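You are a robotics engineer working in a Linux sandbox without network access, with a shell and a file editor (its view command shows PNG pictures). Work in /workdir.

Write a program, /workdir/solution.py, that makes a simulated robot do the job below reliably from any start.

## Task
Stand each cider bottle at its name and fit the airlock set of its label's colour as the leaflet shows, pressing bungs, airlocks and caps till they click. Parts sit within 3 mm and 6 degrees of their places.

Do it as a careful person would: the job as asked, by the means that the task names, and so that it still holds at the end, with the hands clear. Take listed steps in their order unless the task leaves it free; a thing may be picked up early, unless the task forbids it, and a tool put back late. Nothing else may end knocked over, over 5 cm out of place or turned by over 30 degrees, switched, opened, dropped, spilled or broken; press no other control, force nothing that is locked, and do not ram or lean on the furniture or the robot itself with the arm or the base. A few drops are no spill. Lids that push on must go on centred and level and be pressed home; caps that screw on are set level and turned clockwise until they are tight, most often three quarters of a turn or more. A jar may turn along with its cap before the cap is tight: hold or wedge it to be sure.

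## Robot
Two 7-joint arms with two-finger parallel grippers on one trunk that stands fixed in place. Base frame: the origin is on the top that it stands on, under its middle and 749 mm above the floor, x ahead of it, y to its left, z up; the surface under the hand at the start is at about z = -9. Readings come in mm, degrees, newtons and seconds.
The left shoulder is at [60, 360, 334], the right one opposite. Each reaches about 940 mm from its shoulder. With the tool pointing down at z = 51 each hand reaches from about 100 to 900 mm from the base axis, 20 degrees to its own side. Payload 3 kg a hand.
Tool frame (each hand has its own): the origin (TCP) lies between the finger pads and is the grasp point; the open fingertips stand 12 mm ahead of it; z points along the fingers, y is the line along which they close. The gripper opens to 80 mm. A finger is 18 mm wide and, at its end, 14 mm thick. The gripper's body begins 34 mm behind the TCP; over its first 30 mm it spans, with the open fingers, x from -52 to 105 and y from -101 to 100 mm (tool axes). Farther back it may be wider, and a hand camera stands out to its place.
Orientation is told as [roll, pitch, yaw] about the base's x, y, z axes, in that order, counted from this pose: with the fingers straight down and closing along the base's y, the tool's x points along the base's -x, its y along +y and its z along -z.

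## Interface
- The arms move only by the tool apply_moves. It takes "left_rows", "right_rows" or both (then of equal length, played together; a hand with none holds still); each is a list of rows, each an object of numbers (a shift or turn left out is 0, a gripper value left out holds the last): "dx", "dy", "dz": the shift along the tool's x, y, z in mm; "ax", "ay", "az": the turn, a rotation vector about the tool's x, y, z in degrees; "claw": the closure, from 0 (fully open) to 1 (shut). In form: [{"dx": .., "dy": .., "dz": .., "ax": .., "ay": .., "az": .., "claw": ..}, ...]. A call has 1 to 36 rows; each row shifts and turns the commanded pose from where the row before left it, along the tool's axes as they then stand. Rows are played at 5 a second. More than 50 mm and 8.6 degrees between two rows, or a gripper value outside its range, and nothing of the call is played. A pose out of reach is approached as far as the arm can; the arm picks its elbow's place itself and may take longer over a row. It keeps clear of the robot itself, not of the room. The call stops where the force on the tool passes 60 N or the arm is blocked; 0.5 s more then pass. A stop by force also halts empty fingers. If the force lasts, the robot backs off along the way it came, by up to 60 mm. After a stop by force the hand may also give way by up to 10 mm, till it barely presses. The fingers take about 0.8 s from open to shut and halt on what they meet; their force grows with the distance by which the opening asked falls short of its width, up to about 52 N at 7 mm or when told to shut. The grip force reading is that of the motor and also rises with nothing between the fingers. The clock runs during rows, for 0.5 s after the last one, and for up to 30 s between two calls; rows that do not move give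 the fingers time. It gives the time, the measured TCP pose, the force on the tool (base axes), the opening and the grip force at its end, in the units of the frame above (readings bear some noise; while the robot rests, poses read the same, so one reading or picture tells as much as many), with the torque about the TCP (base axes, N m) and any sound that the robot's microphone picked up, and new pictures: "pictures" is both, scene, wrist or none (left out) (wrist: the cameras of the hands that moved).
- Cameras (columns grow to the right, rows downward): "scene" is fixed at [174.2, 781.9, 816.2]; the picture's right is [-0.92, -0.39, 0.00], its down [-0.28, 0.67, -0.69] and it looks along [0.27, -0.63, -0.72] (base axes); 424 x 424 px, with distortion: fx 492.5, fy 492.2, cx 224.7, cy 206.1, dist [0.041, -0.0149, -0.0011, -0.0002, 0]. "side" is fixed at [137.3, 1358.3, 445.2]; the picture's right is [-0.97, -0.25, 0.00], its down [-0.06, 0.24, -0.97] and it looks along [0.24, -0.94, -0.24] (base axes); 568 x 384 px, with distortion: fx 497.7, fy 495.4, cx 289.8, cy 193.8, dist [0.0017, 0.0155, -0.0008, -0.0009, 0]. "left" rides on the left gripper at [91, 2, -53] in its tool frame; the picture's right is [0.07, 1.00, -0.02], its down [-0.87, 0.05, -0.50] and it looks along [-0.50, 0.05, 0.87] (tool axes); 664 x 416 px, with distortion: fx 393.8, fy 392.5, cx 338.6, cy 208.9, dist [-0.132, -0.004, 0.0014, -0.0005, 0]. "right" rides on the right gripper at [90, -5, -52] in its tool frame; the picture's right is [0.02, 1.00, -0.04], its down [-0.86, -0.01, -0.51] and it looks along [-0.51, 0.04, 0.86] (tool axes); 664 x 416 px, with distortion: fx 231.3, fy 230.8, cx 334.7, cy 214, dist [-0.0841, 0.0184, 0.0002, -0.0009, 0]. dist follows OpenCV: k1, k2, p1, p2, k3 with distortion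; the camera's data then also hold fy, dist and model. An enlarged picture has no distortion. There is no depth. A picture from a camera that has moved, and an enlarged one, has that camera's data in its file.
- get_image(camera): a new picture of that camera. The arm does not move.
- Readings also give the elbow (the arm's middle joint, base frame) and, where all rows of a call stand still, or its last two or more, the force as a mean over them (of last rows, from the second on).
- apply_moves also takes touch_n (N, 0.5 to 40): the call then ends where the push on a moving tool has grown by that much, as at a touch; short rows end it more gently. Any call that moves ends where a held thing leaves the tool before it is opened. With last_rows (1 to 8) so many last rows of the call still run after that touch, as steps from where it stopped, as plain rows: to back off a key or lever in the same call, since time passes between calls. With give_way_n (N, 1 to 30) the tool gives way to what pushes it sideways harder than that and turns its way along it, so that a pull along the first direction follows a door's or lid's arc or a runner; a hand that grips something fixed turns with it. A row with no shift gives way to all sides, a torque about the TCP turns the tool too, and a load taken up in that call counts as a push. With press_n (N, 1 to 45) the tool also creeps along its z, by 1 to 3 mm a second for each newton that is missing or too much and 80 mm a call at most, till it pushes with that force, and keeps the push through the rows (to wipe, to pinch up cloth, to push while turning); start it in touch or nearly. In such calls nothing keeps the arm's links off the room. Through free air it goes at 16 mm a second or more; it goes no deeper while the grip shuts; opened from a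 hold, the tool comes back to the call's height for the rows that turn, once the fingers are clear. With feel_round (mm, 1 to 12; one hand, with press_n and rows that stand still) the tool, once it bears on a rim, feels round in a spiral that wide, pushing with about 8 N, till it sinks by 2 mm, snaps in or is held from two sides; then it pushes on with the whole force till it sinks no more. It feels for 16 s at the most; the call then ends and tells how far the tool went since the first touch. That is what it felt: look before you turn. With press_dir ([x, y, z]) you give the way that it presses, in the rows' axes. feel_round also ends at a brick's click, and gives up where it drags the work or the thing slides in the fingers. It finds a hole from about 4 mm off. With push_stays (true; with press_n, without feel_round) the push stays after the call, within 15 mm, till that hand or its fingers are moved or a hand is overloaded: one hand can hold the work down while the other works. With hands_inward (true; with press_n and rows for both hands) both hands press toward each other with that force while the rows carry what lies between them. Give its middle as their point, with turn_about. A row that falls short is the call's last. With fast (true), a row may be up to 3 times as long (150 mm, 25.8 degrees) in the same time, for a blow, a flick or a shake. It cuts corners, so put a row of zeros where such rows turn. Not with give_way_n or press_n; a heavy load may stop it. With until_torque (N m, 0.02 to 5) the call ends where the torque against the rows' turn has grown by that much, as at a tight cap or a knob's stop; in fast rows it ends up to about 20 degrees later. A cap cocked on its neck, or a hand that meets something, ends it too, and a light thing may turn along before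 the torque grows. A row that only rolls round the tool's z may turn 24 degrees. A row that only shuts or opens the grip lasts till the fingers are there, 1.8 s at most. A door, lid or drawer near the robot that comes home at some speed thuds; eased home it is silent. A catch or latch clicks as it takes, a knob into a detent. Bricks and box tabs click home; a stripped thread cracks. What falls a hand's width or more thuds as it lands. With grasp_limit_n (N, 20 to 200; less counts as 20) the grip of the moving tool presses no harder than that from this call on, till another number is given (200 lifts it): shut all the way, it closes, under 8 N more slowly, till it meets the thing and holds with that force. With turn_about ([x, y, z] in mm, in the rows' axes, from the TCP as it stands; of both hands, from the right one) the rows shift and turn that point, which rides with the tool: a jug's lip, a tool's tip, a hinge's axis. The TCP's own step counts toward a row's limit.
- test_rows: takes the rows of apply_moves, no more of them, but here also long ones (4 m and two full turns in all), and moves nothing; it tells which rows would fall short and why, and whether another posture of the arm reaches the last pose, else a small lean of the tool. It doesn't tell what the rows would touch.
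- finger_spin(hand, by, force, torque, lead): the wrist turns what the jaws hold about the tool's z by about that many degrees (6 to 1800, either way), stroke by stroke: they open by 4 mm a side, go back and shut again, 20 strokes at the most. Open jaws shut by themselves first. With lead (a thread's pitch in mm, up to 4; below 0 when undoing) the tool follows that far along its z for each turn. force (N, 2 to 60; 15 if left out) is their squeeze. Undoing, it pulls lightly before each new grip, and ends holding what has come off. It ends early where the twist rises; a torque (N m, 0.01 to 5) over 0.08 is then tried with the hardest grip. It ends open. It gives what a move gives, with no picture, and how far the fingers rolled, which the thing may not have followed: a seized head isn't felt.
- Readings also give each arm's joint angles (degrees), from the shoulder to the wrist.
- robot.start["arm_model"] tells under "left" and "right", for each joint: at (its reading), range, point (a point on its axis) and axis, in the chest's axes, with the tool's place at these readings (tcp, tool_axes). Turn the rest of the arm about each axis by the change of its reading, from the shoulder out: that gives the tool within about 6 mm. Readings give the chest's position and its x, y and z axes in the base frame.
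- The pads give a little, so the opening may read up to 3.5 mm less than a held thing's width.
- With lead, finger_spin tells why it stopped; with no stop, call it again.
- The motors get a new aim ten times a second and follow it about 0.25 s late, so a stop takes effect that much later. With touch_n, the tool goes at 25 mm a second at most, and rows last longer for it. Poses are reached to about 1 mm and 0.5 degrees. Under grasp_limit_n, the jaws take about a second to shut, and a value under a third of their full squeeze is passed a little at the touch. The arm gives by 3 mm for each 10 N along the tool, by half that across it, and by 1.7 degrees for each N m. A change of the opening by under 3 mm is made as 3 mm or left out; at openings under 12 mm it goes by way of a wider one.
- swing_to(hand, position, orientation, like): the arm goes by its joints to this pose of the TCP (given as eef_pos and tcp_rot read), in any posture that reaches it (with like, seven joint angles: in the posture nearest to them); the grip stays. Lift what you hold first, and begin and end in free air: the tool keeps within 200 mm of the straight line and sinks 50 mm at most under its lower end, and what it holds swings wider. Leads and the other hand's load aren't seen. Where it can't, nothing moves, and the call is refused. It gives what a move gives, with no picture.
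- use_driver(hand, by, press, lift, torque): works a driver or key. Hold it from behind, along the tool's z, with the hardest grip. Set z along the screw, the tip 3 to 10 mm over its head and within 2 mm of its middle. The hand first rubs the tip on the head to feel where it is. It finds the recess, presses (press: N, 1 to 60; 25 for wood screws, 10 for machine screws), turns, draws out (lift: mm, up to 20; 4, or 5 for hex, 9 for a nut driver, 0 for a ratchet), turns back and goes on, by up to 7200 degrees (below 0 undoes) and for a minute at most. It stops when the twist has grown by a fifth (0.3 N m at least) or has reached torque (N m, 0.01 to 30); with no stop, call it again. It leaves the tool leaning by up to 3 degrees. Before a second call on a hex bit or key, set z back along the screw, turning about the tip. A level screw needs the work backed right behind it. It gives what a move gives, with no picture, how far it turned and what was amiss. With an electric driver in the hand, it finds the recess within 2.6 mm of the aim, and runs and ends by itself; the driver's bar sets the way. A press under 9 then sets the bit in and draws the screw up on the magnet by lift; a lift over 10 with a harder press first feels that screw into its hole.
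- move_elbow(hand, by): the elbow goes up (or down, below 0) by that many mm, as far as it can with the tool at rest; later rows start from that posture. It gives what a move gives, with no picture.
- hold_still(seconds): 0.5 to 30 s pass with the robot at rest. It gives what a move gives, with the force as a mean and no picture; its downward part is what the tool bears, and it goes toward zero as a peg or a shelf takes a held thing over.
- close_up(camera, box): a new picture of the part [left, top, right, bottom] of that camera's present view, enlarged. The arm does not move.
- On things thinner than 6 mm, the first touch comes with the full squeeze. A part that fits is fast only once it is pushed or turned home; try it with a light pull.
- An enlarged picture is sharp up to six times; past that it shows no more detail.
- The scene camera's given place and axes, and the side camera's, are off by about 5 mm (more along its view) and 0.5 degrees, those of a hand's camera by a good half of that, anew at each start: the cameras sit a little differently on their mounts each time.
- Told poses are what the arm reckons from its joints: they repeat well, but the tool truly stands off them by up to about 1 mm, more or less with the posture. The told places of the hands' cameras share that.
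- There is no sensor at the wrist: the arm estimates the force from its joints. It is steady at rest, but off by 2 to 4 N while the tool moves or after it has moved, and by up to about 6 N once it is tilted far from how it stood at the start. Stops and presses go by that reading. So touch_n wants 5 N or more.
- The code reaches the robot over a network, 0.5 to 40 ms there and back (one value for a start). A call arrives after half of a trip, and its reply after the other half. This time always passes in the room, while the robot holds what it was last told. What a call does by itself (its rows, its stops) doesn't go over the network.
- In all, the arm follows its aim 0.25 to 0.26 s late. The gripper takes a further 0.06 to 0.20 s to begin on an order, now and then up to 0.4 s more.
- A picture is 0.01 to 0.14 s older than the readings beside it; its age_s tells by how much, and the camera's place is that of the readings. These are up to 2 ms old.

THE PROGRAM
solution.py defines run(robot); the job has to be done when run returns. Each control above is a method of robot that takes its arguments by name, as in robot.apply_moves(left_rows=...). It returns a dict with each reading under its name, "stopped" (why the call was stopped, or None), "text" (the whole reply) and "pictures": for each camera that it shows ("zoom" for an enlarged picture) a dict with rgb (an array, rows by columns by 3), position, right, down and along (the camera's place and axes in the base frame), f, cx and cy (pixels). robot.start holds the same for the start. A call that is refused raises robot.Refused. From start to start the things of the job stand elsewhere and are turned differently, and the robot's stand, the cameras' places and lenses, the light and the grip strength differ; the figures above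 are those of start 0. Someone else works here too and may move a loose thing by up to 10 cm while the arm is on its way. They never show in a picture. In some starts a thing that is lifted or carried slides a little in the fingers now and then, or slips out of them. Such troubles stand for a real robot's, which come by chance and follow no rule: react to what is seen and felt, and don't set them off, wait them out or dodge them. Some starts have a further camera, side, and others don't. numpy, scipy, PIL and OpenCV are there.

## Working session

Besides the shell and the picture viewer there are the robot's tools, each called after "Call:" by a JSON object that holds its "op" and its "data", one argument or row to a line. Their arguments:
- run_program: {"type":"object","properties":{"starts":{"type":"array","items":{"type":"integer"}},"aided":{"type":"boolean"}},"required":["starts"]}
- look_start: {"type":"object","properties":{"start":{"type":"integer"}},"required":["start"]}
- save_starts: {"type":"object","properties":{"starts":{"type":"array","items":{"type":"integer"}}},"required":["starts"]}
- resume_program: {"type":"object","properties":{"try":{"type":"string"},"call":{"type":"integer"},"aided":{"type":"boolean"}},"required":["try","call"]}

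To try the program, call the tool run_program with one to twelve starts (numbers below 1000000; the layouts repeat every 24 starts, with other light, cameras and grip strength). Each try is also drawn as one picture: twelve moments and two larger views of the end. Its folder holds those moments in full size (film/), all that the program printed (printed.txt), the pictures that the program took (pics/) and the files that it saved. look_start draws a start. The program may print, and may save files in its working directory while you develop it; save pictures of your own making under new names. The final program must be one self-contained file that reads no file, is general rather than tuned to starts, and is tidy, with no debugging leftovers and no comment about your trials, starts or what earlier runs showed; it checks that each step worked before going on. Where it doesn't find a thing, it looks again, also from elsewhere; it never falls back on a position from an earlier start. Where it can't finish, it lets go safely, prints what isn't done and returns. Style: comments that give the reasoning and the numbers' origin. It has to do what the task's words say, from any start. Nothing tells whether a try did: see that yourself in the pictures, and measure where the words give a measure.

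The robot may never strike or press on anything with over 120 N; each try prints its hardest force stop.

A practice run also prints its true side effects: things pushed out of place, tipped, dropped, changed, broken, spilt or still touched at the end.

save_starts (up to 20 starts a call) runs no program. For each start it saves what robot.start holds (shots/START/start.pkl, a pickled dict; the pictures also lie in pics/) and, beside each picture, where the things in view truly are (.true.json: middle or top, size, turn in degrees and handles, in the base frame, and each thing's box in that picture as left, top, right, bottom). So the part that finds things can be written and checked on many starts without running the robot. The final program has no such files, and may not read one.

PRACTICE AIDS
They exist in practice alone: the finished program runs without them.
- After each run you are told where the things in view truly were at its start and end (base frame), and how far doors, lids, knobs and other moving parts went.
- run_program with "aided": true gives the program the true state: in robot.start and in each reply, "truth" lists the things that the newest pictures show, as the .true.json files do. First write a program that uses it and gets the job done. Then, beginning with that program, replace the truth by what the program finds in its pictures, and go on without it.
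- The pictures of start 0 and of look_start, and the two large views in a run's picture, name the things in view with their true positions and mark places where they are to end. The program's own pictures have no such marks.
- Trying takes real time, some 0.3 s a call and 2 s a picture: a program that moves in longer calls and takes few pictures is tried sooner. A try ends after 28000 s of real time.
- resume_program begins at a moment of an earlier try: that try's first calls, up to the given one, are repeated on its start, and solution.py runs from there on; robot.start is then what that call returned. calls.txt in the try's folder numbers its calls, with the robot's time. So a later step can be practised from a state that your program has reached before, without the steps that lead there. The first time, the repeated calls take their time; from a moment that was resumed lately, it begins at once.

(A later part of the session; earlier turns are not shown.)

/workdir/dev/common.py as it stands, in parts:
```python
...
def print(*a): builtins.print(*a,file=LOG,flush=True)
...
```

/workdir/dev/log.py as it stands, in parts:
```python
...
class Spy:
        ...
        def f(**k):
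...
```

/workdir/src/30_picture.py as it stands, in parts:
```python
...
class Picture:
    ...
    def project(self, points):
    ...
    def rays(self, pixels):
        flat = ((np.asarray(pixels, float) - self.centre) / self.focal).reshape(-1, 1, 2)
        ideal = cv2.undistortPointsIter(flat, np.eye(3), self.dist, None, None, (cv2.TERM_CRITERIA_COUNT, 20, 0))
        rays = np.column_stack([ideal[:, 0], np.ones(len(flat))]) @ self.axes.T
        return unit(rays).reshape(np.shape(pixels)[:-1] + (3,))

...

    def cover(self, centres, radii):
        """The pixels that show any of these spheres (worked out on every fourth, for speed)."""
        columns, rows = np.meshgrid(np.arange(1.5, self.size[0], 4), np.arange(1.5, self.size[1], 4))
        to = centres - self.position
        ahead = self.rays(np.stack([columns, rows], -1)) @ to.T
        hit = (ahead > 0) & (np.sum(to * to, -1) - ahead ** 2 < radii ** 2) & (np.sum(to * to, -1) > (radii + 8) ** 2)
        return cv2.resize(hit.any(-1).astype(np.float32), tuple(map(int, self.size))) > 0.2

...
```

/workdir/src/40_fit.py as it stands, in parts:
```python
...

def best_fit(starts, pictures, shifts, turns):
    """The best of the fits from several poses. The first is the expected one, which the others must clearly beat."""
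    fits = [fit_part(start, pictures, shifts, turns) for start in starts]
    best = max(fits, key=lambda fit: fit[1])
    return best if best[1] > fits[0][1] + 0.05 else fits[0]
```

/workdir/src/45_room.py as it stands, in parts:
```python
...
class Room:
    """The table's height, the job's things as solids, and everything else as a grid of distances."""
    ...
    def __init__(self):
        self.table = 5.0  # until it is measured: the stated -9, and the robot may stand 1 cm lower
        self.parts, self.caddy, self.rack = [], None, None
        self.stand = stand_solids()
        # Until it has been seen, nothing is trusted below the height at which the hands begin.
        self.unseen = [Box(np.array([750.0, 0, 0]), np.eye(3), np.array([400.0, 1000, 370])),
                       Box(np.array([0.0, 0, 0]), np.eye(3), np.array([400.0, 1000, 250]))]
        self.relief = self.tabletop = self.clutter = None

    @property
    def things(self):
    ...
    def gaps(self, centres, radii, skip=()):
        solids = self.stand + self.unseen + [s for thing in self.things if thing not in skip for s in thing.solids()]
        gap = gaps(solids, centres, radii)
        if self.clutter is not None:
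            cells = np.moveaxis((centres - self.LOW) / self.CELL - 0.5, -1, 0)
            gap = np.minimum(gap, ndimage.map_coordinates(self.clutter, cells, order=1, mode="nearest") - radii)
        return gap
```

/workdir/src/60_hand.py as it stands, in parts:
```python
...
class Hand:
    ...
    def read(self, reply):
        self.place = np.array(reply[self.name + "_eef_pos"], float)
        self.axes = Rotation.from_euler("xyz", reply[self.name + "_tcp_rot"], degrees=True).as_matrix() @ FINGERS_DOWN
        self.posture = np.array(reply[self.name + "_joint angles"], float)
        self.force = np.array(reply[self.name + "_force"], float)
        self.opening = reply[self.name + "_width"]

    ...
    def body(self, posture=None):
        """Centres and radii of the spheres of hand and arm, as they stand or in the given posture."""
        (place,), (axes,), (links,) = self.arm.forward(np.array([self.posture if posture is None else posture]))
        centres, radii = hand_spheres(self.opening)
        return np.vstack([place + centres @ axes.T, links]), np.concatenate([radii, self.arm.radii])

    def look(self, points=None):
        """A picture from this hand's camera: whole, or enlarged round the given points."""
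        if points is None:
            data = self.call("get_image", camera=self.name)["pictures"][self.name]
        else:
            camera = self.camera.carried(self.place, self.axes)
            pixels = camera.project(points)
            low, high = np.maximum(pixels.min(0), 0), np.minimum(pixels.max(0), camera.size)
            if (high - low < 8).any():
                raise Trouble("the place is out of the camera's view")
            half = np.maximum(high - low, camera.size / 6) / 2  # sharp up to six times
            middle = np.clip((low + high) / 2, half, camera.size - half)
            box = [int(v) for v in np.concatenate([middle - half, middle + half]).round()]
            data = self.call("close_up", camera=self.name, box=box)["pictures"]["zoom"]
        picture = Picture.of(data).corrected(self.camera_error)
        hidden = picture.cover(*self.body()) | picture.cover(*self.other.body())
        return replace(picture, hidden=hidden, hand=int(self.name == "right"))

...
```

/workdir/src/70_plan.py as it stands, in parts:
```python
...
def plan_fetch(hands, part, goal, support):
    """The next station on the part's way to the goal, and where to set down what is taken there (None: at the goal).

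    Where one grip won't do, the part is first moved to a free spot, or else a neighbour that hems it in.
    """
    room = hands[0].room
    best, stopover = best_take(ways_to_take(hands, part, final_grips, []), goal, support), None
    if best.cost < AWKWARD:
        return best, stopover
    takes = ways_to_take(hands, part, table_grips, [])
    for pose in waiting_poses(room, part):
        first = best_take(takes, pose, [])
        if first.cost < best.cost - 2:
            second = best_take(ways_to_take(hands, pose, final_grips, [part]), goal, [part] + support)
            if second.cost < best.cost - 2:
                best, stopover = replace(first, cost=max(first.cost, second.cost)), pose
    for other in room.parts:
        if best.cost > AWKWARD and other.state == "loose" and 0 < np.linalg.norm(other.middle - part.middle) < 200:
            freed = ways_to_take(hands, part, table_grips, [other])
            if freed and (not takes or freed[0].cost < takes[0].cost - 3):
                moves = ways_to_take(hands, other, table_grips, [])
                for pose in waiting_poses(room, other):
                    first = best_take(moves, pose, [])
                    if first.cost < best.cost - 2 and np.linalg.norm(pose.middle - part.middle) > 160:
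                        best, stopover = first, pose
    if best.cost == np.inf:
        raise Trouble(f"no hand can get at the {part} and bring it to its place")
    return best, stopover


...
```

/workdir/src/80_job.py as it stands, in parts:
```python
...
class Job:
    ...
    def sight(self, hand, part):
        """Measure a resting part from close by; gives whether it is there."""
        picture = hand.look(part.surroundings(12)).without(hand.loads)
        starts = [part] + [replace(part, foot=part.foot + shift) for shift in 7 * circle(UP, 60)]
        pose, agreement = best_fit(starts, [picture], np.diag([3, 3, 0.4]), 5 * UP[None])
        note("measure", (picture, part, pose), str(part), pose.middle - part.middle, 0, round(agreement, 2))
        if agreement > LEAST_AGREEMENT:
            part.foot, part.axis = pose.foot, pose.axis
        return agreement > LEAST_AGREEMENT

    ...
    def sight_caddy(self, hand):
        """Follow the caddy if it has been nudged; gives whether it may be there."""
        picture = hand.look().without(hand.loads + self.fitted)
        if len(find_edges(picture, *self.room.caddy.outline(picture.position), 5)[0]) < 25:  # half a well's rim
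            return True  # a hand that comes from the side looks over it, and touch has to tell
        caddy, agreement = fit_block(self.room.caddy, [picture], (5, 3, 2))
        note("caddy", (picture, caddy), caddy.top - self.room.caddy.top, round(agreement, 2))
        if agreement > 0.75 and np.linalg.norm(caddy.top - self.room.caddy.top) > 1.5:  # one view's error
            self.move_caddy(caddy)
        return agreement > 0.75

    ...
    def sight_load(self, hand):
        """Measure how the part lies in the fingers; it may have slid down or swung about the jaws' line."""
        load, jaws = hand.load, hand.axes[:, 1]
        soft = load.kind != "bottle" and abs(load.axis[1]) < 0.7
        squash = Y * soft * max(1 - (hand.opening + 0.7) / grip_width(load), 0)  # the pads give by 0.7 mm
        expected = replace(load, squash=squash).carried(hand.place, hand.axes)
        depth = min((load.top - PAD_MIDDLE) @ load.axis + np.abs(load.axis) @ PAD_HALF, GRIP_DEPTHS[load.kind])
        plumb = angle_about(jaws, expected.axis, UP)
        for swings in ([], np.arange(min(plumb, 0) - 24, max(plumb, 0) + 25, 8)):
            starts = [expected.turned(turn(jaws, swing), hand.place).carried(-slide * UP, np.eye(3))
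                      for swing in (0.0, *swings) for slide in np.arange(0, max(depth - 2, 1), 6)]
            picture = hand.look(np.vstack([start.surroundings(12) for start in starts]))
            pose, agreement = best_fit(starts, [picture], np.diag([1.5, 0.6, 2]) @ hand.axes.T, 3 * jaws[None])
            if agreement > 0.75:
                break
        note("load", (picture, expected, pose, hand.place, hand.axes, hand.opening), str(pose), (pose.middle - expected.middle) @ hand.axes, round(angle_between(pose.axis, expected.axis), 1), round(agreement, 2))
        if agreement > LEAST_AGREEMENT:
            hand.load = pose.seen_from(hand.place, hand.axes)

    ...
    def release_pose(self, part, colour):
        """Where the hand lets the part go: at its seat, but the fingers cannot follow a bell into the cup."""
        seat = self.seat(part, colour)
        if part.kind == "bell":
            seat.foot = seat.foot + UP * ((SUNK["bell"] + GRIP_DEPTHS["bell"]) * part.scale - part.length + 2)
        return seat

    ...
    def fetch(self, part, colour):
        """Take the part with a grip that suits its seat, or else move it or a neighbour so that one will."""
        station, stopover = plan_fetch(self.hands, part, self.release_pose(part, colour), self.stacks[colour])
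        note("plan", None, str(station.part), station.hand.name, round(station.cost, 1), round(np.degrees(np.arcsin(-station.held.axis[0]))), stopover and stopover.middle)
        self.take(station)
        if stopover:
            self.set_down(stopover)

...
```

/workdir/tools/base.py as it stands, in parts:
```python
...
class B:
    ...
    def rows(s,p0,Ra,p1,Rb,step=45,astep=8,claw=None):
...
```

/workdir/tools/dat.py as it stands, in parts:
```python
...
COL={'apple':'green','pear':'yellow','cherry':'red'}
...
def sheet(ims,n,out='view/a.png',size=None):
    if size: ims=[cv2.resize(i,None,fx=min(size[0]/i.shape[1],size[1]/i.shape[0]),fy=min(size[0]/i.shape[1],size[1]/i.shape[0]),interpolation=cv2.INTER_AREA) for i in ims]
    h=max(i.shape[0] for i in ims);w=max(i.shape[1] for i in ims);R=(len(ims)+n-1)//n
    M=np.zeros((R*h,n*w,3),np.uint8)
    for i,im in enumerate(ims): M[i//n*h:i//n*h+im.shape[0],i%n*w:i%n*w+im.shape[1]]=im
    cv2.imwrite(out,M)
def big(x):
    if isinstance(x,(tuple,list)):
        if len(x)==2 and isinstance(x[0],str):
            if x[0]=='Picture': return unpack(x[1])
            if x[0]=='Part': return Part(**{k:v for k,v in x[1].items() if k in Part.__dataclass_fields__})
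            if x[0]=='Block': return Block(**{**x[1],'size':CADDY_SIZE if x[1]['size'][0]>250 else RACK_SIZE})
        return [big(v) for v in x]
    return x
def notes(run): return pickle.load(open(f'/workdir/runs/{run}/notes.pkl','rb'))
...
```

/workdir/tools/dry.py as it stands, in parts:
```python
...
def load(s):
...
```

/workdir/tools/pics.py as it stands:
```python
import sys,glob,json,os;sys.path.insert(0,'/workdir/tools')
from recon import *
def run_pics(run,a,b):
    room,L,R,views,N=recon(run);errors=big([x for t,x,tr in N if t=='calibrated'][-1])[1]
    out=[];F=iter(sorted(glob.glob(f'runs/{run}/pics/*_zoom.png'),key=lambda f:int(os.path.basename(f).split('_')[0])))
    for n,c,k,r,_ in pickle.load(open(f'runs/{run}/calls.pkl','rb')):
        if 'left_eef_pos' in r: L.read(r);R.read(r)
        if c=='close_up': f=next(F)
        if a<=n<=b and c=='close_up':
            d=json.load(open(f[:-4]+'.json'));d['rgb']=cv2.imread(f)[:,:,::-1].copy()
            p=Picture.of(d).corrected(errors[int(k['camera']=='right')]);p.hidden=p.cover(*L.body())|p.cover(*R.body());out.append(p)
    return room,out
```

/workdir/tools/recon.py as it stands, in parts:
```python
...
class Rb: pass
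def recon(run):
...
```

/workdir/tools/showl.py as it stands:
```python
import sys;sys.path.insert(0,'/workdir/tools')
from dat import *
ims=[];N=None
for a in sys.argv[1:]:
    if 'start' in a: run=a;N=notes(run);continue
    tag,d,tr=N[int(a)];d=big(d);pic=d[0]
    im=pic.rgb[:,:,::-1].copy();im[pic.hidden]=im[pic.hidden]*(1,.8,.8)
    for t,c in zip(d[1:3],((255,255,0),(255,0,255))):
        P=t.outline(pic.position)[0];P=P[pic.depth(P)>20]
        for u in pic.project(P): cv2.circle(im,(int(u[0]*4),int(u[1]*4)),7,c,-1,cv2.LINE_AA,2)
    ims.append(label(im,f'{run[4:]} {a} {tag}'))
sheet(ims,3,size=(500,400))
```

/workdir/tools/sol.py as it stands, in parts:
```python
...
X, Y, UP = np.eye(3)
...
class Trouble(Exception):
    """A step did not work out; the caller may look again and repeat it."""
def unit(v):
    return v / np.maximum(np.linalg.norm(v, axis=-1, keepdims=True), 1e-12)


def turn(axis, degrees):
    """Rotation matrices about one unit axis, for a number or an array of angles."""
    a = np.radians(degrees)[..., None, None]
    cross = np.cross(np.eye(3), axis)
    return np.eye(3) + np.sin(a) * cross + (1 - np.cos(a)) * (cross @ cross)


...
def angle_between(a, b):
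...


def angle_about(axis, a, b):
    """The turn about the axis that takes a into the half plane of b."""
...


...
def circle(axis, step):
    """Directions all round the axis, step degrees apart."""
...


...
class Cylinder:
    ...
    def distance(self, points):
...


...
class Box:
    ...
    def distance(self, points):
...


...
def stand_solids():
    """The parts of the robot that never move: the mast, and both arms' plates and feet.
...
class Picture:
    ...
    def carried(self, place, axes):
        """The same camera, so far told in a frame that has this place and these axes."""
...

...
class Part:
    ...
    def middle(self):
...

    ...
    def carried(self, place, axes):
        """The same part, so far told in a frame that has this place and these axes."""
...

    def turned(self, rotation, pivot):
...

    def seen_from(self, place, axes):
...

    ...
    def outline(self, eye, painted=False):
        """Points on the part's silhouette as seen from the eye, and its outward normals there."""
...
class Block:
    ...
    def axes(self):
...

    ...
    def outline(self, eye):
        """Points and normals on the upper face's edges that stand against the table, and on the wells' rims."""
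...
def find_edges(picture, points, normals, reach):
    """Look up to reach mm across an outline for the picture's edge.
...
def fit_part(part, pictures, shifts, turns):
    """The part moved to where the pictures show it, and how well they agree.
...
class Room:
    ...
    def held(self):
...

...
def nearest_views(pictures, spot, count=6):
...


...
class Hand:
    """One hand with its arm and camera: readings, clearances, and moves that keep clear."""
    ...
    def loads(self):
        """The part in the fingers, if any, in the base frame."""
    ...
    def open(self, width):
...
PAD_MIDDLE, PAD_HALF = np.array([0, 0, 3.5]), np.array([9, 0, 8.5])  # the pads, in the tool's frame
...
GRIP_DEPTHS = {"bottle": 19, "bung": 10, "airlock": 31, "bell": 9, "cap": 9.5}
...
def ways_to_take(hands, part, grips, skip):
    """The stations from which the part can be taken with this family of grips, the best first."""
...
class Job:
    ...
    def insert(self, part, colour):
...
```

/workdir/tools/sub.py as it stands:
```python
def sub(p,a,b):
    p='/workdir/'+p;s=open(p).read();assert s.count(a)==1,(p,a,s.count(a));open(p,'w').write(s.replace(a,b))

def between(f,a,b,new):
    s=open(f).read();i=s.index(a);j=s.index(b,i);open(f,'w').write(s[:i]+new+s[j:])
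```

View /workdir/view/a.png

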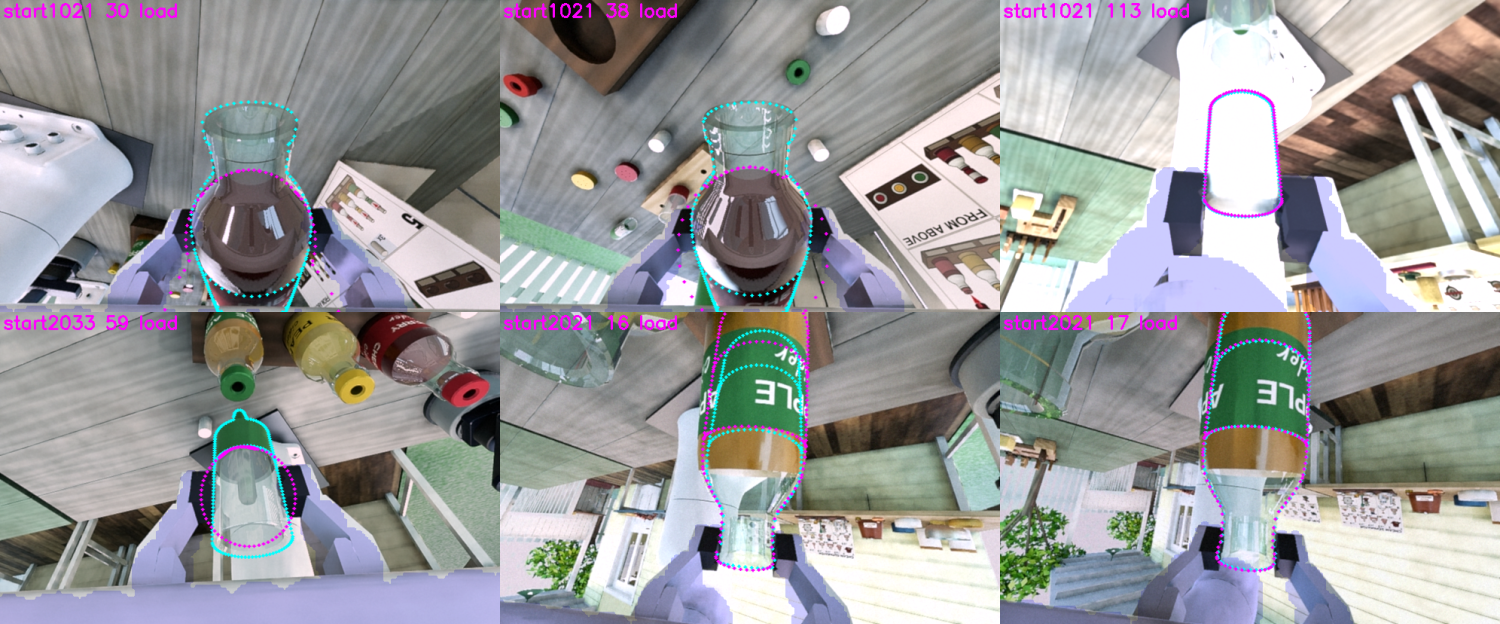

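```bash
cd /workdir && cat > tools/loadset.py <<'E'
import sys,glob,os;sys.path.insert(0,'/workdir/tools')
from dat import *
S=[];rng=np.random.default_rng(0)
for d in sorted(glob.glob('runs/02[3-9]*')+glob.glob('runs/0[3-9]*')):
    try: N=notes(os.path.basename(d))
    except Exception: continue
    wrong=False
    for i,(t,x,tr) in enumerate(N):
        if t=='plan': wrong=False
        if t!='load' or len(x)<6: continue
        ex,po=big(x[1]),big(x[2])
        c=[q for q in tr if (q['name'].split()[-1]==ex.kind) and (ex.kind=='bell' or COL.get(q['name'].split()[0],q['name'].split()[0])==ex.colour)]
        if not c or wrong: continue
        q=min(c,key=lambda q:np.linalg.norm(q['centre']-ex.middle))
        dev=lambda p:max(np.linalg.norm(q['centre']-p.middle),abs(q['tilt']-angle_between(p.axis,UP)))
        wrong=dev(po)>20
        if dev(ex)>3 or dev(po)>3 or rng.random()<.2: S.append((d[5:],i,x,q))
pickle.dump(S,open('data/loads.pkl','wb'));print(len(S))
E
python3 tools/loadset.py; cat > /tmp/a.py <<'E'
import sys;sys.path.insert(0,'/workdir/tools')
from dat import *
S=pickle.load(open('data/loads.pkl','rb'))[int(sys.argv[1])::2];out=[]
def seen(p,t): return len(find_edges(p,*t.outline(p.position),1)[0])
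for run,i,x,q in S:
    pic,ex,po=big(x[0]),big(x[1]),big(x[2]);place,axes=x[3],x[4];jaws=axes[:,1];load=ex.seen_from(place,axes)
    depth=min((load.top-PAD_MIDDLE)@load.axis+np.abs(load.axis)@PAD_HALF,GRIP_DEPTHS[load.kind]);plumb=angle_about(jaws,ex.axis,UP)
    side=unit(np.cross(jaws,ex.axis));R={}
    for name,turns,leans in(('one',3*jaws[None],(0,)),('two',np.array([3*jaws,1*side]),(0,)),('lean',np.array([3*jaws,1*side]),(-4,4))):
        F=[]
        for lean in leans:
          for sw in (0.0,*np.arange(min(plumb,0)-24,max(plumb,0)+25,8)):
            for sl in np.arange(0,max(depth-2,1),6):
                if name=='lean' and ex.kind!='bottle': continue
                st=ex.turned(turn(jaws,sw)@turn(side,float(lean)),place).carried(-sl*UP,np.eye(3))
                p,a=fit_part(st,[pic],np.diag([1.5,.6,2])@axes.T,turns)
                F.append((sw,sl,a,seen(pic,p),np.linalg.norm(p.middle-q['centre']),abs(angle_between(p.axis,UP)-q['tilt'])))
        R[name]=np.array(F)
    out.append((run,i,str(ex),np.linalg.norm(ex.middle-q['centre']),abs(angle_between(ex.axis,UP)-q['tilt']),R))
pickle.dump(out,open(f'/tmp/l{sys.argv[1]}.pkl','wb'))
E
export OMP_NUM_THREADS=1; time (python3 /tmp/a.py 0 > /tmp/o0 2>&1 &  python3 /tmp/a.py 1 > /tmp/o1 2>&1; wait); cat /tmp/o0 /tmp/o1; cat > /tmp/b.py <<'E'
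import pickle,numpy as np
np.set_printoptions(precision=1,suppress=True)
O=pickle.load(open('/tmp/l0.pkl','rb'))+pickle.load(open('/tmp/l1.pkl','rb'))
def old(F): b=F[F[:,2].argmax()];return b if b[2]>F[0,2]+.05 else F[0]
def new(F):
    e=(F[:,2]-.3)*F[:,3];e[0]+=.05*F[0,3];return F[e.argmax()]
def two(F,f,X=None):
    k=(F[:,0]==0).argmin();r=f(F[:k])
    return r if r[2]>.75 else f(F if X is None or not len(X) else np.vstack([F,X]))
T=[]
for run,i,n,pe,pt,R in sorted(O,key=lambda o:o[:2]):
    r=[two(R['one'],old),two(R['one'],new),two(R['two'],new),two(R['two'],new,R['lean'])];T.append([[x[4],x[5]] for x in r])
    if max(max(x[4:]) for x in r)>3.5: print(run,i,n,f'prior {pe:.0f}/{pt:.0f}',' | '.join(f'{x[2]:.2f} {x[4]:.0f}/{x[5]:.0f}' for x in r))
T=np.array(T);print(len(T),np.median(T,0).round(2).tolist(),np.minimum(T,4).mean(0).round(2).tolist())
E
python3 /tmp/b.py
```

```text
203
023_start1 90 white bell prior 4/5 0.75 2/4 | 0.75 2/4 | 0.80 2/4 | 0.80 2/4
023_start10 97 white bell prior 2/5 0.98 3/4 | 0.98 3/4 | 0.97 3/4 | 0.97 3/4
023_start3 81 white bell prior 0/0 0.96 2/4 | 0.96 2/4 | 0.97 2/4 | 0.97 2/4
030_start16 86 white bell prior 1/0 0.82 1/4 | 0.82 1/4 | 0.84 1/4 | 0.84 1/4
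030_start18 86 white bell prior 1/0 0.99 1/4 | 0.99 1/4 | 0.99 1/3 | 0.99 1/3
030_start19 104 white bell prior 1/0 0.62 2/4 | 0.62 2/4 | 0.62 2/5 | 0.62 2/5
030_start21 112 white bell prior 1/0 0.95 2/4 | 0.95 2/4 | 0.88 2/4 | 0.88 2/4
031_start20 19 green bottle prior 67/56 0.83 2/1 | 0.83 2/1 | 0.78 4/1 | 0.78 4/1
031_start9 22 green bottle prior 8/1 0.72 4/0 | 0.72 4/0 | 0.89 4/0 | 0.89 4/0
032_start16 120 green cap prior 1/0 0.80 1/3 | 0.80 1/3 | 0.79 5/2 | 0.79 5/2
032_start19 20 green bottle prior 2/0 0.83 9/52 | 0.70 1/0 | 0.77 1/0 | 0.77 1/0
032_start2 30 green bottle prior 2/0 0.73 10/40 | 0.70 1/3 | 0.76 1/0 | 0.76 1/0
032_start2 109 white bell prior 2/0 0.82 1/6 | 0.82 1/6 | 0.85 1/6 | 0.85 1/6
032_start5 167 green cap prior 5/1 0.44 5/22 | 0.44 5/22 | 0.44 5/22 | 0.44 5/22
034_start1021 30 red bottle prior 1/0 0.78 9/49 | 0.71 1/1 | 0.70 1/1 | 0.70 1/1
034_start1021 38 red bottle prior 1/0 0.78 6/37 | 0.71 0/1 | 0.77 0/0 | 0.77 0/0
034_start2021 16 green bottle prior 17/16 0.53 6/6 | 0.53 6/6 | 0.79 0/1 | 0.79 0/1
034_start2021 17 green bottle prior 6/7 0.54 5/6 | 0.54 5/6 | 0.86 2/1 | 0.86 2/1
034_start2031 94 white bell prior 0/0 0.96 2/4 | 0.96 2/4 | 0.94 2/4 | 0.94 2/4
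034_start2033 59 green airlock prior 1/0 0.80 10/47 | 0.80 10/47 | 0.66 2/3 | 0.66 2/3
203 [[0.95, 0.52], [0.95, 0.52], [0.96, 0.49], [0.96, 0.49]] [[1.12, 0.97], [1.06, 0.91], [1.06, 0.87], [1.06, 0.87]]
real	2m29.411s
user	4m45.025s
sys	0m0.139s
```

```bash
cd /workdir && cat >> /tmp/b.py <<'E'
print()
for c in (.3,.2,.1):
  M=[]
  for run,i,n,pe,pt,R in O:
    F=R['two'];e=(F[:,2]-c)*F[:,3];bad=F[:,4:].max(1)>7
    if bad.any() and (~bad).any():
        g,b=np.where(~bad,e,-99).argmax(),np.where(bad,e,-99).argmax();M.append((round(e[g]/max(e[b],1),2),run,i,n,F[g,2:4].round(2).tolist(),F[b].round(2).tolist()))
  print(c);[print(*m) for m in sorted(M)[:6]]
E
python3 /tmp/b.py | tail -22; python3 tools/showl.py 032_start5 167 032_start16 120 032_start2 109
```

```text
0.3
-0.0 032_start5 167 green cap [0.0, 0.0] [23.9, 6.0, 0.44, 24.0, 5.1, 21.69]
0.91 030_start10 103 white bell [1.0, 52.0] [7.94, 0.0, 1.0, 57.0, 0.91, 7.08]
0.95 031_start17 113 white bell [0.96, 104.0] [-8.1, 0.0, 0.99, 105.0, 1.96, 7.2]
1.0 030_start10 80 green airlock [0.92, 152.0] [-24.0, 18.0, 0.91, 156.0, 7.12, 0.51]
1.0 030_start16 111 yellow cap [0.81, 64.0] [-25.0, 6.0, 0.81, 64.0, 7.37, 1.69]
1.0 030_start21 92 white bell [0.99, 98.0] [-24.0, 0.0, 0.99, 98.0, 2.13, 7.1]
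0.2
-0.0 032_start5 167 green cap [0.0, 0.0] [23.9, 6.0, 0.44, 24.0, 5.1, 21.69]
0.91 030_start10 103 white bell [1.0, 52.0] [7.94, 0.0, 1.0, 57.0, 0.91, 7.08]
0.95 031_start17 113 white bell [0.96, 104.0] [-8.1, 0.0, 0.99, 105.0, 1.96, 7.2]
0.99 030_start10 80 green airlock [0.92, 152.0] [-24.0, 18.0, 0.91, 156.0, 7.12, 0.51]
0.99 032_start19 20 green bottle [0.8, 101.0] [8.0, 12.0, 0.57, 166.0, 10.74, 9.86]
1.0 030_start16 111 yellow cap [0.81, 64.0] [-25.0, 6.0, 0.81, 64.0, 7.37, 1.69]
0.1
-0.0 032_start5 167 green cap [0.0, 0.0] [23.9, 6.0, 0.44, 24.0, 5.1, 21.69]
0.81 031_start18 29 green bottle [0.81, 48.0] [6.0, 0.0, 0.42, 131.0, 110.26, 92.01]
0.91 030_start10 103 white bell [1.0, 52.0] [7.94, 0.0, 1.0, 57.0, 0.91, 7.08]
0.91 032_start19 20 green bottle [0.8, 101.0] [8.0, 12.0, 0.57, 166.0, 10.74, 9.86]
0.96 031_start17 113 white bell [0.96, 104.0] [-8.1, 0.0, 0.99, 105.0, 1.96, 7.2]
0.99 030_start10 80 green airlock [0.92, 152.0] [-24.0, 18.0, 0.91, 156.0, 7.12, 0.51]
```

View /workdir/view/a.png

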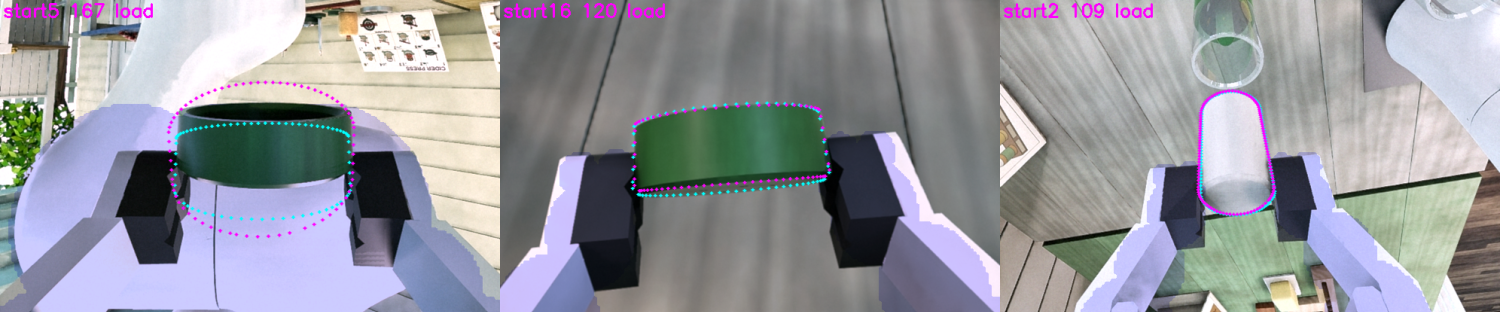

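```bash
cd /workdir && cat > /tmp/e.py <<'E'
import sys;sys.path.insert(0,'/workdir/tools')
from sub import sub, between
sub('src/30_picture.py','''    def cover(self, centres, radii):
        """The pixels that show any of these spheres (worked out on every fourth, for speed)."""
''','''    def cover(self, centres, radii, within):
        """The pixels that show any of these spheres within this distance (worked out on every fourth, for speed)."""
''')
between('src/30_picture.py','''        to = centres - self.position
''','''        return cv2.resize(hit''','''        distances = np.linalg.norm(centres - self.position, axis=-1)
        ahead = self.rays(np.stack([columns, rows], -1)) @ (centres - self.position).T
        hit = (ahead > 0) & (distances ** 2 - ahead ** 2 < radii ** 2)
        hit &= (distances > radii + 8) & (distances < radii + within)
''')
sub('src/60_hand.py','''        hidden = picture.cover(*self.body()) | picture.cover(*self.other.body())
''','''        within = np.inf if points is None else np.linalg.norm(points - picture.position, axis=1).max()
        hidden = picture.cover(*self.body(), within) | picture.cover(*self.other.body(), within)
''')
sub('tools/pics.py','p.cover(*L.body())|p.cover(*R.body())','p.cover(*L.body(),1e9)|p.cover(*R.body(),1e9)')
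s=open('src/40_fit.py').read();i=s.index('\n\n\n\ndef best_fit')
open('src/40_fit.py','w').write(s[:i]+'''


def points_in_view(thing, picture):
    return len(find_edges(picture, *thing.outline(picture.position), 1)[0])


def best_fit(starts, picture, shifts, turns):
    """The best of the fits from several poses. The first is the expected one, which the others must clearly beat.

    A short piece of outline easily fits some edge, so what counts is how many points agree, less the 30 % of chance.
    """
    fits = [fit_part(start, [picture], shifts, turns) for start in starts]
    return max(fits, key=lambda fit: (fit[1] - 0.3 + 0.08 * (fit is fits[0])) * points_in_view(fit[0], picture))
''')
sub('src/80_job.py','best_fit(starts, [picture], np.diag([3, 3','best_fit(starts, picture, np.diag([3, 3')
sub('src/80_job.py','''            pose, agreement = best_fit(starts, [picture], np.diag([1.5, 0.6, 2]) @ hand.axes.T, 3 * jaws[None])
''','''            pose, agreement = best_fit(starts, picture, np.diag([1.5, 0.6, 2]) @ hand.axes.T,
                                       np.array([3 * jaws, np.cross(jaws, expected.axis)]))
''')
sub('src/80_job.py','''len(find_edges(picture, *self.room.caddy.outline(picture.position), 5)[0]) < 25:  # half a well's rim''','''points_in_view(self.room.caddy, picture) < 40:  # about one well's rim''')
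E
python3 /tmp/e.py && python3 tools/build.py dev/common.py dev/log.py && cat > /tmp/a.py <<'E'
import sys;sys.path.insert(0,'/workdir/tools')
from recon import *
ims=[]
for run in('034_start2034','031_start18'):
    room,L,R,views,N=recon(run)
    g=[p for p in room.parts if str(p)=='green airlock'][0];print(g.middle,g.axis,room.table)
    room.parts=[g]
    for extra in(0,3,6,10):
        c=room.clutter;room.clutter=c+extra
        print(extra,[(s.hand.name[0],round(s.cost),s.held.axis.round(1).tolist(),s.axes[:,2].round(2).tolist()) for s in ways_to_take((L,R),g,table_grips,[])[:2]]);room.clutter=c
    cells=np.argwhere(room.clutter==0)*10+5+room.LOW;cells=cells[np.linalg.norm(cells[:,:2]-g.middle[:2],axis=1)<200]
    for p in nearest_views(views,g.middle,3):
        u=p.project(g.middle+60*UP);r=230*p.focal[0]/p.depth(g.middle);k=250/r
        im=cv2.warpAffine(p.rgb[:,:,::-1],np.array([[k,0,250-k*u[0]],[0,k,250-k*u[1]]]),(500,500),flags=cv2.INTER_CUBIC)
        for v in (p.project(cells)-u)*k+250: cv2.circle(im,(int(v[0]),int(v[1])),0,(255,0,255),-1)
        ims.append(im)
sheet(ims,3)
E
python3 /tmp/a.py
```

```text
[ 727.3  -361.35   14.7 ] [ 0.29 -0.96  0.  ] -1.7593053922336637
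0 []
3 []
6 [('r', 11, [1.0, 0.0, 0.3], [0.24, -0.2, -0.95])]
10 [('r', 7, [1.0, 0.0, -0.0], [0.17, 0.05, -0.98]), ('r', 7, [1.0, 0.0, 0.3], [0.24, -0.2, -0.95])]
[ 734.67 -350.85   14.58] [ 0.39 -0.92  0.  ] -1.893762961168978
0 [('r', 10, [1.0, 0.0, 0.3], [0.41, -0.11, -0.91]), ('r', 16, [0.0, 1.0, 0.0], [0.71, 0.3, -0.64])]
3 [('r', 8, [1.0, 0.0, 0.3], [0.41, -0.11, -0.91]), ('r', 14, [0.0, 1.0, 0.0], [0.71, 0.3, -0.64])]
6 [('r', 8, [1.0, 0.0, 0.3], [0.41, -0.11, -0.91]), ('r', 10, [-0.0, -1.0, -0.0], [0.46, 0.2, -0.87])]
10 [('r', 7, [1.0, 0.0, 0.3], [0.41, -0.11, -0.91]), ('r', 8, [-0.0, -1.0, -0.0], [0.46, 0.2, -0.87])]
```

View /workdir/view/a.png

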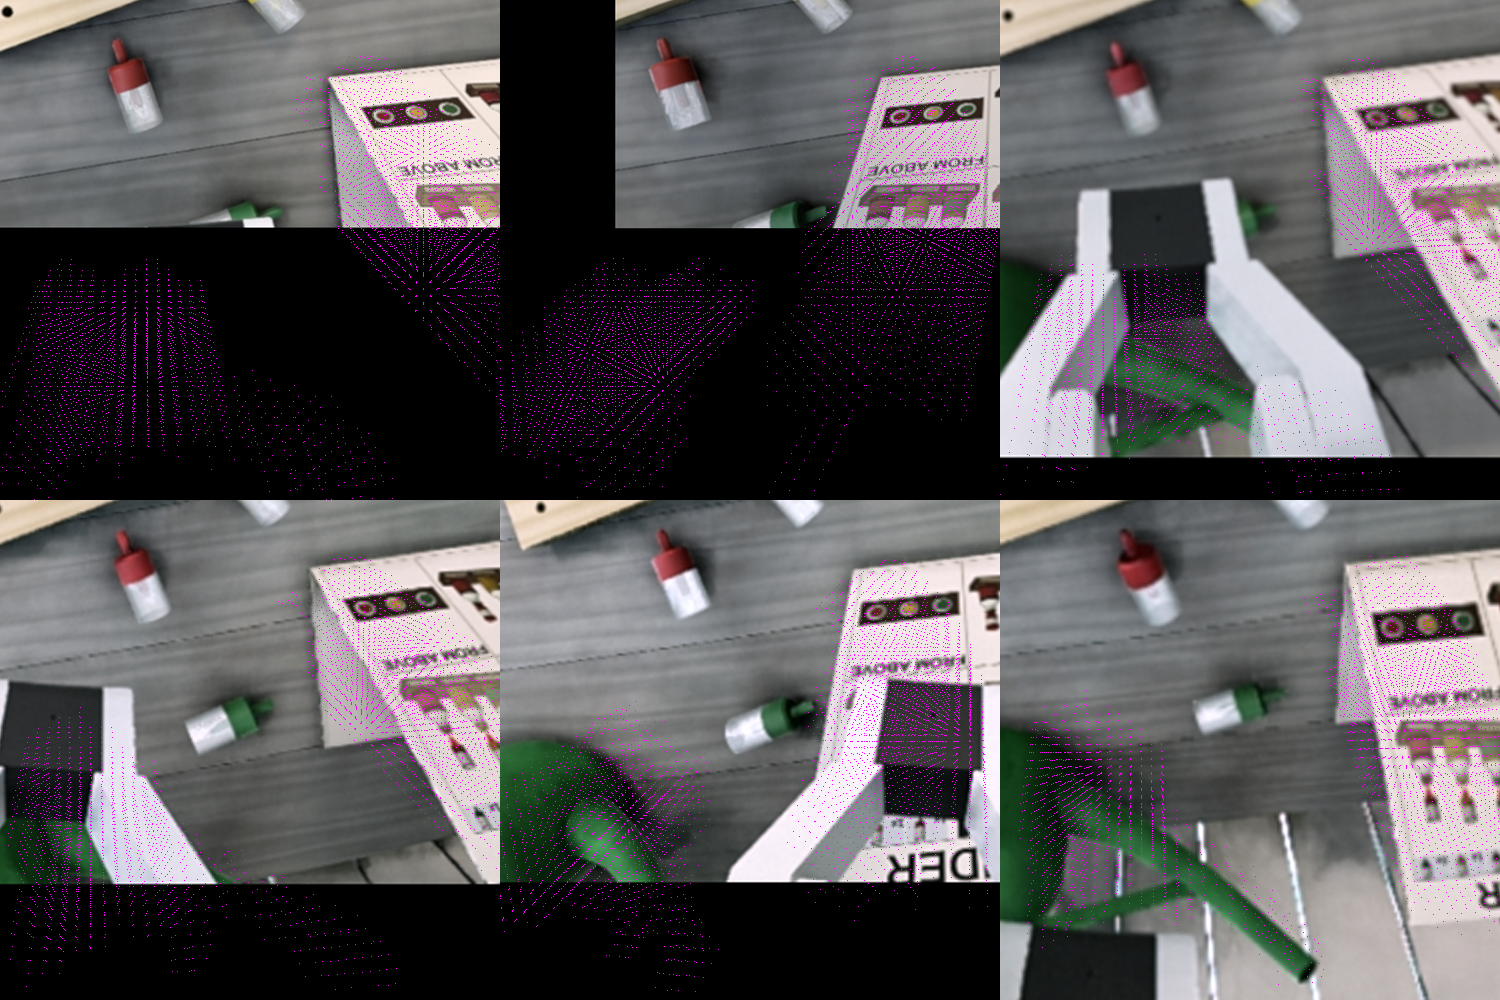

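```bash
cd /workdir && cat > /tmp/e.py <<'E'
import sys;sys.path.insert(0,'/workdir/tools')
from sub import sub, between
sub('src/45_room.py','''        self.relief = self.tabletop = self.clutter = None
''','''        self.relief = self.tabletop = self.clutter = None
        self.trim = 0  # how much is taken off the clutter, which stereo makes 10 to 20 mm too fat
''')
sub('src/45_room.py','''            gap = np.minimum(gap, ndimage.map_coordinates(self.clutter, cells, order=1, mode="nearest") - radii)
''','''            distance = ndimage.map_coordinates(self.clutter, cells, order=1, mode="nearest")
            gap = np.minimum(gap, distance + np.minimum(distance, self.trim) - radii)
''')
sub('src/70_plan.py','''    if best.cost == np.inf:
        raise Trouble(f"no hand can get at the {part} and bring it to its place")
    return best, stopover
''','''    return best, stopover
''')
sub('src/80_job.py','''        station, stopover = plan_fetch(self.hands, part, self.release_pose(part, colour), self.stacks[colour])
''','''        for trim in (0, 5, 10, 15):
            self.room.trim = trim
            station, stopover = plan_fetch(self.hands, part, self.release_pose(part, colour), self.stacks[colour])
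            if station.cost < np.inf:
                break
        else:
            raise Trouble(f"no hand can get at the {part} and bring it to its place")
''')
E
python3 /tmp/e.py && python3 tools/build.py dev/common.py dev/log.py && tools/lg.sh 034_start2035 | sed -n '/^#10[6-9]/,/^#115/p' | cut -c1-260 | head -40; cat > /tmp/a.py <<'E'
import sys,glob,os;sys.path.insert(0,'/workdir/tools')
from recon import *
room=Room();r=Rb();r.start=pickle.load(open('shots/0/start.pkl','rb'));H={n:Hand(n,r,room) for n in('left','right')}
S=stand_solids();rows=[]
for d in sorted(glob.glob('runs/0[23]*')):
    try: C=pickle.load(open(d+'/calls.pkl','rb'))
    except Exception: continue
    prev=None
    for n,c,k,rp,_ in C:
        if c=='apply_moves' and k.get('touch_n')==12 and prev:
            nm='left' if 'left_rows' in k else 'right';h=H[nm];h.read(prev);goal=h.place+h.axes@np.sum([[w.get(a,0) for a in('dx','dy','dz')] for w in k[nm+'_rows']],0);h.read(rp)
            miss=np.linalg.norm(goal-h.place);ce,ra=h.body();m=np.r_[np.ones(len(ce)-len(h.arm.radii),bool),h.arm.carriers>=4]
            g=np.array([s.distance(ce[m])-ra[m] for s in S]);g[[3,6]]=99;i,j=np.unravel_index(g.argmin(),g.shape)
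            if (g.min()<22 or miss>3) and not rp['stopped']: rows.append((round(g.min(),1),round(miss,1),d[5:],n,nm[0],'solid',int(i),'sph',((ce[m][j]-h.place)@h.axes).round().tolist(),'at',ce[m][j].round().tolist(),h.posture.copy(),h.opening))
        if 'left_eef_pos' in rp: prev=rp
for x in sorted(rows,key=lambda x:x[0]):
    if x[1]>3 or x[0]<9: print(*x[:-2])
print(len(rows));pickle.dump(rows,open('data/guard.pkl','wb'))
E
python3 /tmp/a.py
```

```text
#106 touch [0.4 0.8 1.5] 
 747 apply r 899.2 [247.9 219.2 231.6] F [-1.3 1.4 -1 ] w 49.9 
 748 apply r 900.7 [247.5 218.7 281.8] F [-0.8 2 -0.5] w 49.9 
#107 done red cap - 
 749 apply r 903.1 [247.7 218.8 281.5] F [-0.7 2 -0.3] w 0.9 
#108 measure red cap [-0.7 1 0.1] 0 1.0 | err [-0.3 0.8 -1.4] prior [0.4 -0.2 -1.6] tilt 0
 753 apply r 907.3 [245.7 219.2 251.4] F [-0.9 1.4 0.8] w 0.9 
 754 apply r 909.4 [245.7 221 238.9] F [-1.1 1.9 0.8] w 0.9 row 7: TOUCH 
#109 top touch [-0 1.2 1.4] 
 755 apply r 910.1 [246 220.6 238.7] F [-2 2.7 5 ] w 0.9 
 756 apply r 910.8 [245.9 221.1 238.5] F [-1.7 0.7 10.3] w 0.9 
 757 apply r 911.5 [245.5 221.1 237.5] F [-1.9 -0.4 13.9] w 0.9 snap 
 758 apply r 912.3 [245.6 220.7 237.6] F [-2.2 0.1 8.2] w 0.9 
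 759 apply r 913.8 [246 219.8 282.3] F [-2.5 1.9 -1.4] w 0.9 
 760 apply r 914.5 [244.8 221.2 287.8] F [-1.6 1.4 -1.9] w 0.9 
#110 plan green cap left 14.1 27 None 
 767 apply l 925.6 [270.2 723.2 464 ] F [0.6 -0.5 0.5] w 50.1 
 REFUSED 777 swing_to it found no way there; nothing moved [117 -241 61]
 778 apply l 941.6 [122.9 -240.6 62.3] F [1.1 -1.2 0.8] w 50.1 
#111 measure green cap [-0.1 -0.6 0.1] 0 1.0 | err [0.3 -1.2 -0.5] prior [0.4 -0.6 -0.7] tilt 0
 781 apply l 943.5 [123 -240.3 62.3] F [1.3 -0.9 0.8] w 50.1 
 782 apply l 944.5 [122.4 -240.1 57.2] F [0.3 -1.2 1.4] w 50.1 
Setback with the green cap: the hand did not get down to the green cap.
 784 apply l 946.2 [122.4 -240.2 60.8] F [0.5 -1 0.7] w 50.1 
#112 plan green cap left 20.0 27 None 
 785 apply l 947.9 [122.4 -240.1 60.6] F [0.6 -1.2 0.9] w 50.1 
 REFUSED 785 swing_to it found no way there; nothing moved [117 -242 61]
 786 apply l 948.6 [122.4 -240.1 60.6] F [0.6 -1 0.7] w 50.1 
#113 measure green cap [-4.3 8.9 -0.2] 0 0.12 | err [-58 39.7 -0.7] prior [-53.7 30.8 -0.5] tilt 0
Setback with the green cap: the green cap is not where it was.
#114 search green cap 0 0.96 [173.1 -273.7 -0.7] [0 0 1] 
#115 examine green cap 3 0.86 [171.9 -274.1 -0.7] [-0 0 1] 
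3.2 0.6 034_start2032 676 l solid 2 sph [5.0, -88.0, -207.0] at [35.0, -63.0, 202.0]
3.5 1.1 030_start19 1646 r solid 4 sph [95.0, -0.0, -64.0] at [115.0, -254.0, 124.0]
4.1 0.8 032_start19 1039 r solid 4 sph [95.0, -0.0, -64.0] at [116.0, -254.0, 124.0]
5.9 1.1 030_start19 501 l solid 1 sph [95.0, 0.0, -64.0] at [105.0, -27.0, 137.0]
6.0 0.9 030_start21 1058 r solid 4 sph [-0.0, -76.0, -72.0] at [176.0, -418.0, 82.0]
6.0 0.6 032_start19 605 l solid 1 sph [95.0, 0.0, -64.0] at [105.0, -26.0, 137.0]
6.5 1.7 030_start16 951 l solid 0 sph [0.0, -76.0, -72.0] at [24.0, -94.0, 72.0]
6.6 0.5 034_start2035 435 l solid 1 sph [95.0, 0.0, -65.0] at [106.0, -28.0, 137.0]
9.7 28.5 034_start2018 934 l solid 4 sph [-42.0, -11.0, -54.0] at [77.0, -245.0, 109.0]
10.2 50.4 032_start2 1074 l solid 4 sph [-41.0, -11.0, -54.0] at [78.0, -244.0, 131.0]
10.8 21.1 032_start19 907 l solid 4 sph [-41.0, -11.0, -55.0] at [104.0, -251.0, 99.0]
10.9 45.8 030_start19 1543 l solid 4 sph [-42.0, -12.0, -54.0] at [104.0, -250.0, 124.0]
11.1 48.0 031_start9 934 l solid 4 sph [-9.0, 91.0, -45.0] at [111.0, -258.0, 103.0]
11.1 51.3 032_start19 1016 l solid 4 sph [-41.0, -13.0, -54.0] at [111.0, -253.0, 129.0]
11.7 51.2 032_start19 1009 l solid 4 sph [-41.0, -11.0, -54.0] at [112.0, -253.0, 129.0]
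12.2 46.7 030_start19 1617 l solid 4 sph [-40.0, -12.0, -54.0] at [113.0, -253.0, 124.0]
12.2 46.7 034_start2035 782 l solid 4 sph [-42.0, -12.0, -54.0] at [111.0, -252.0, 124.0]
51
```

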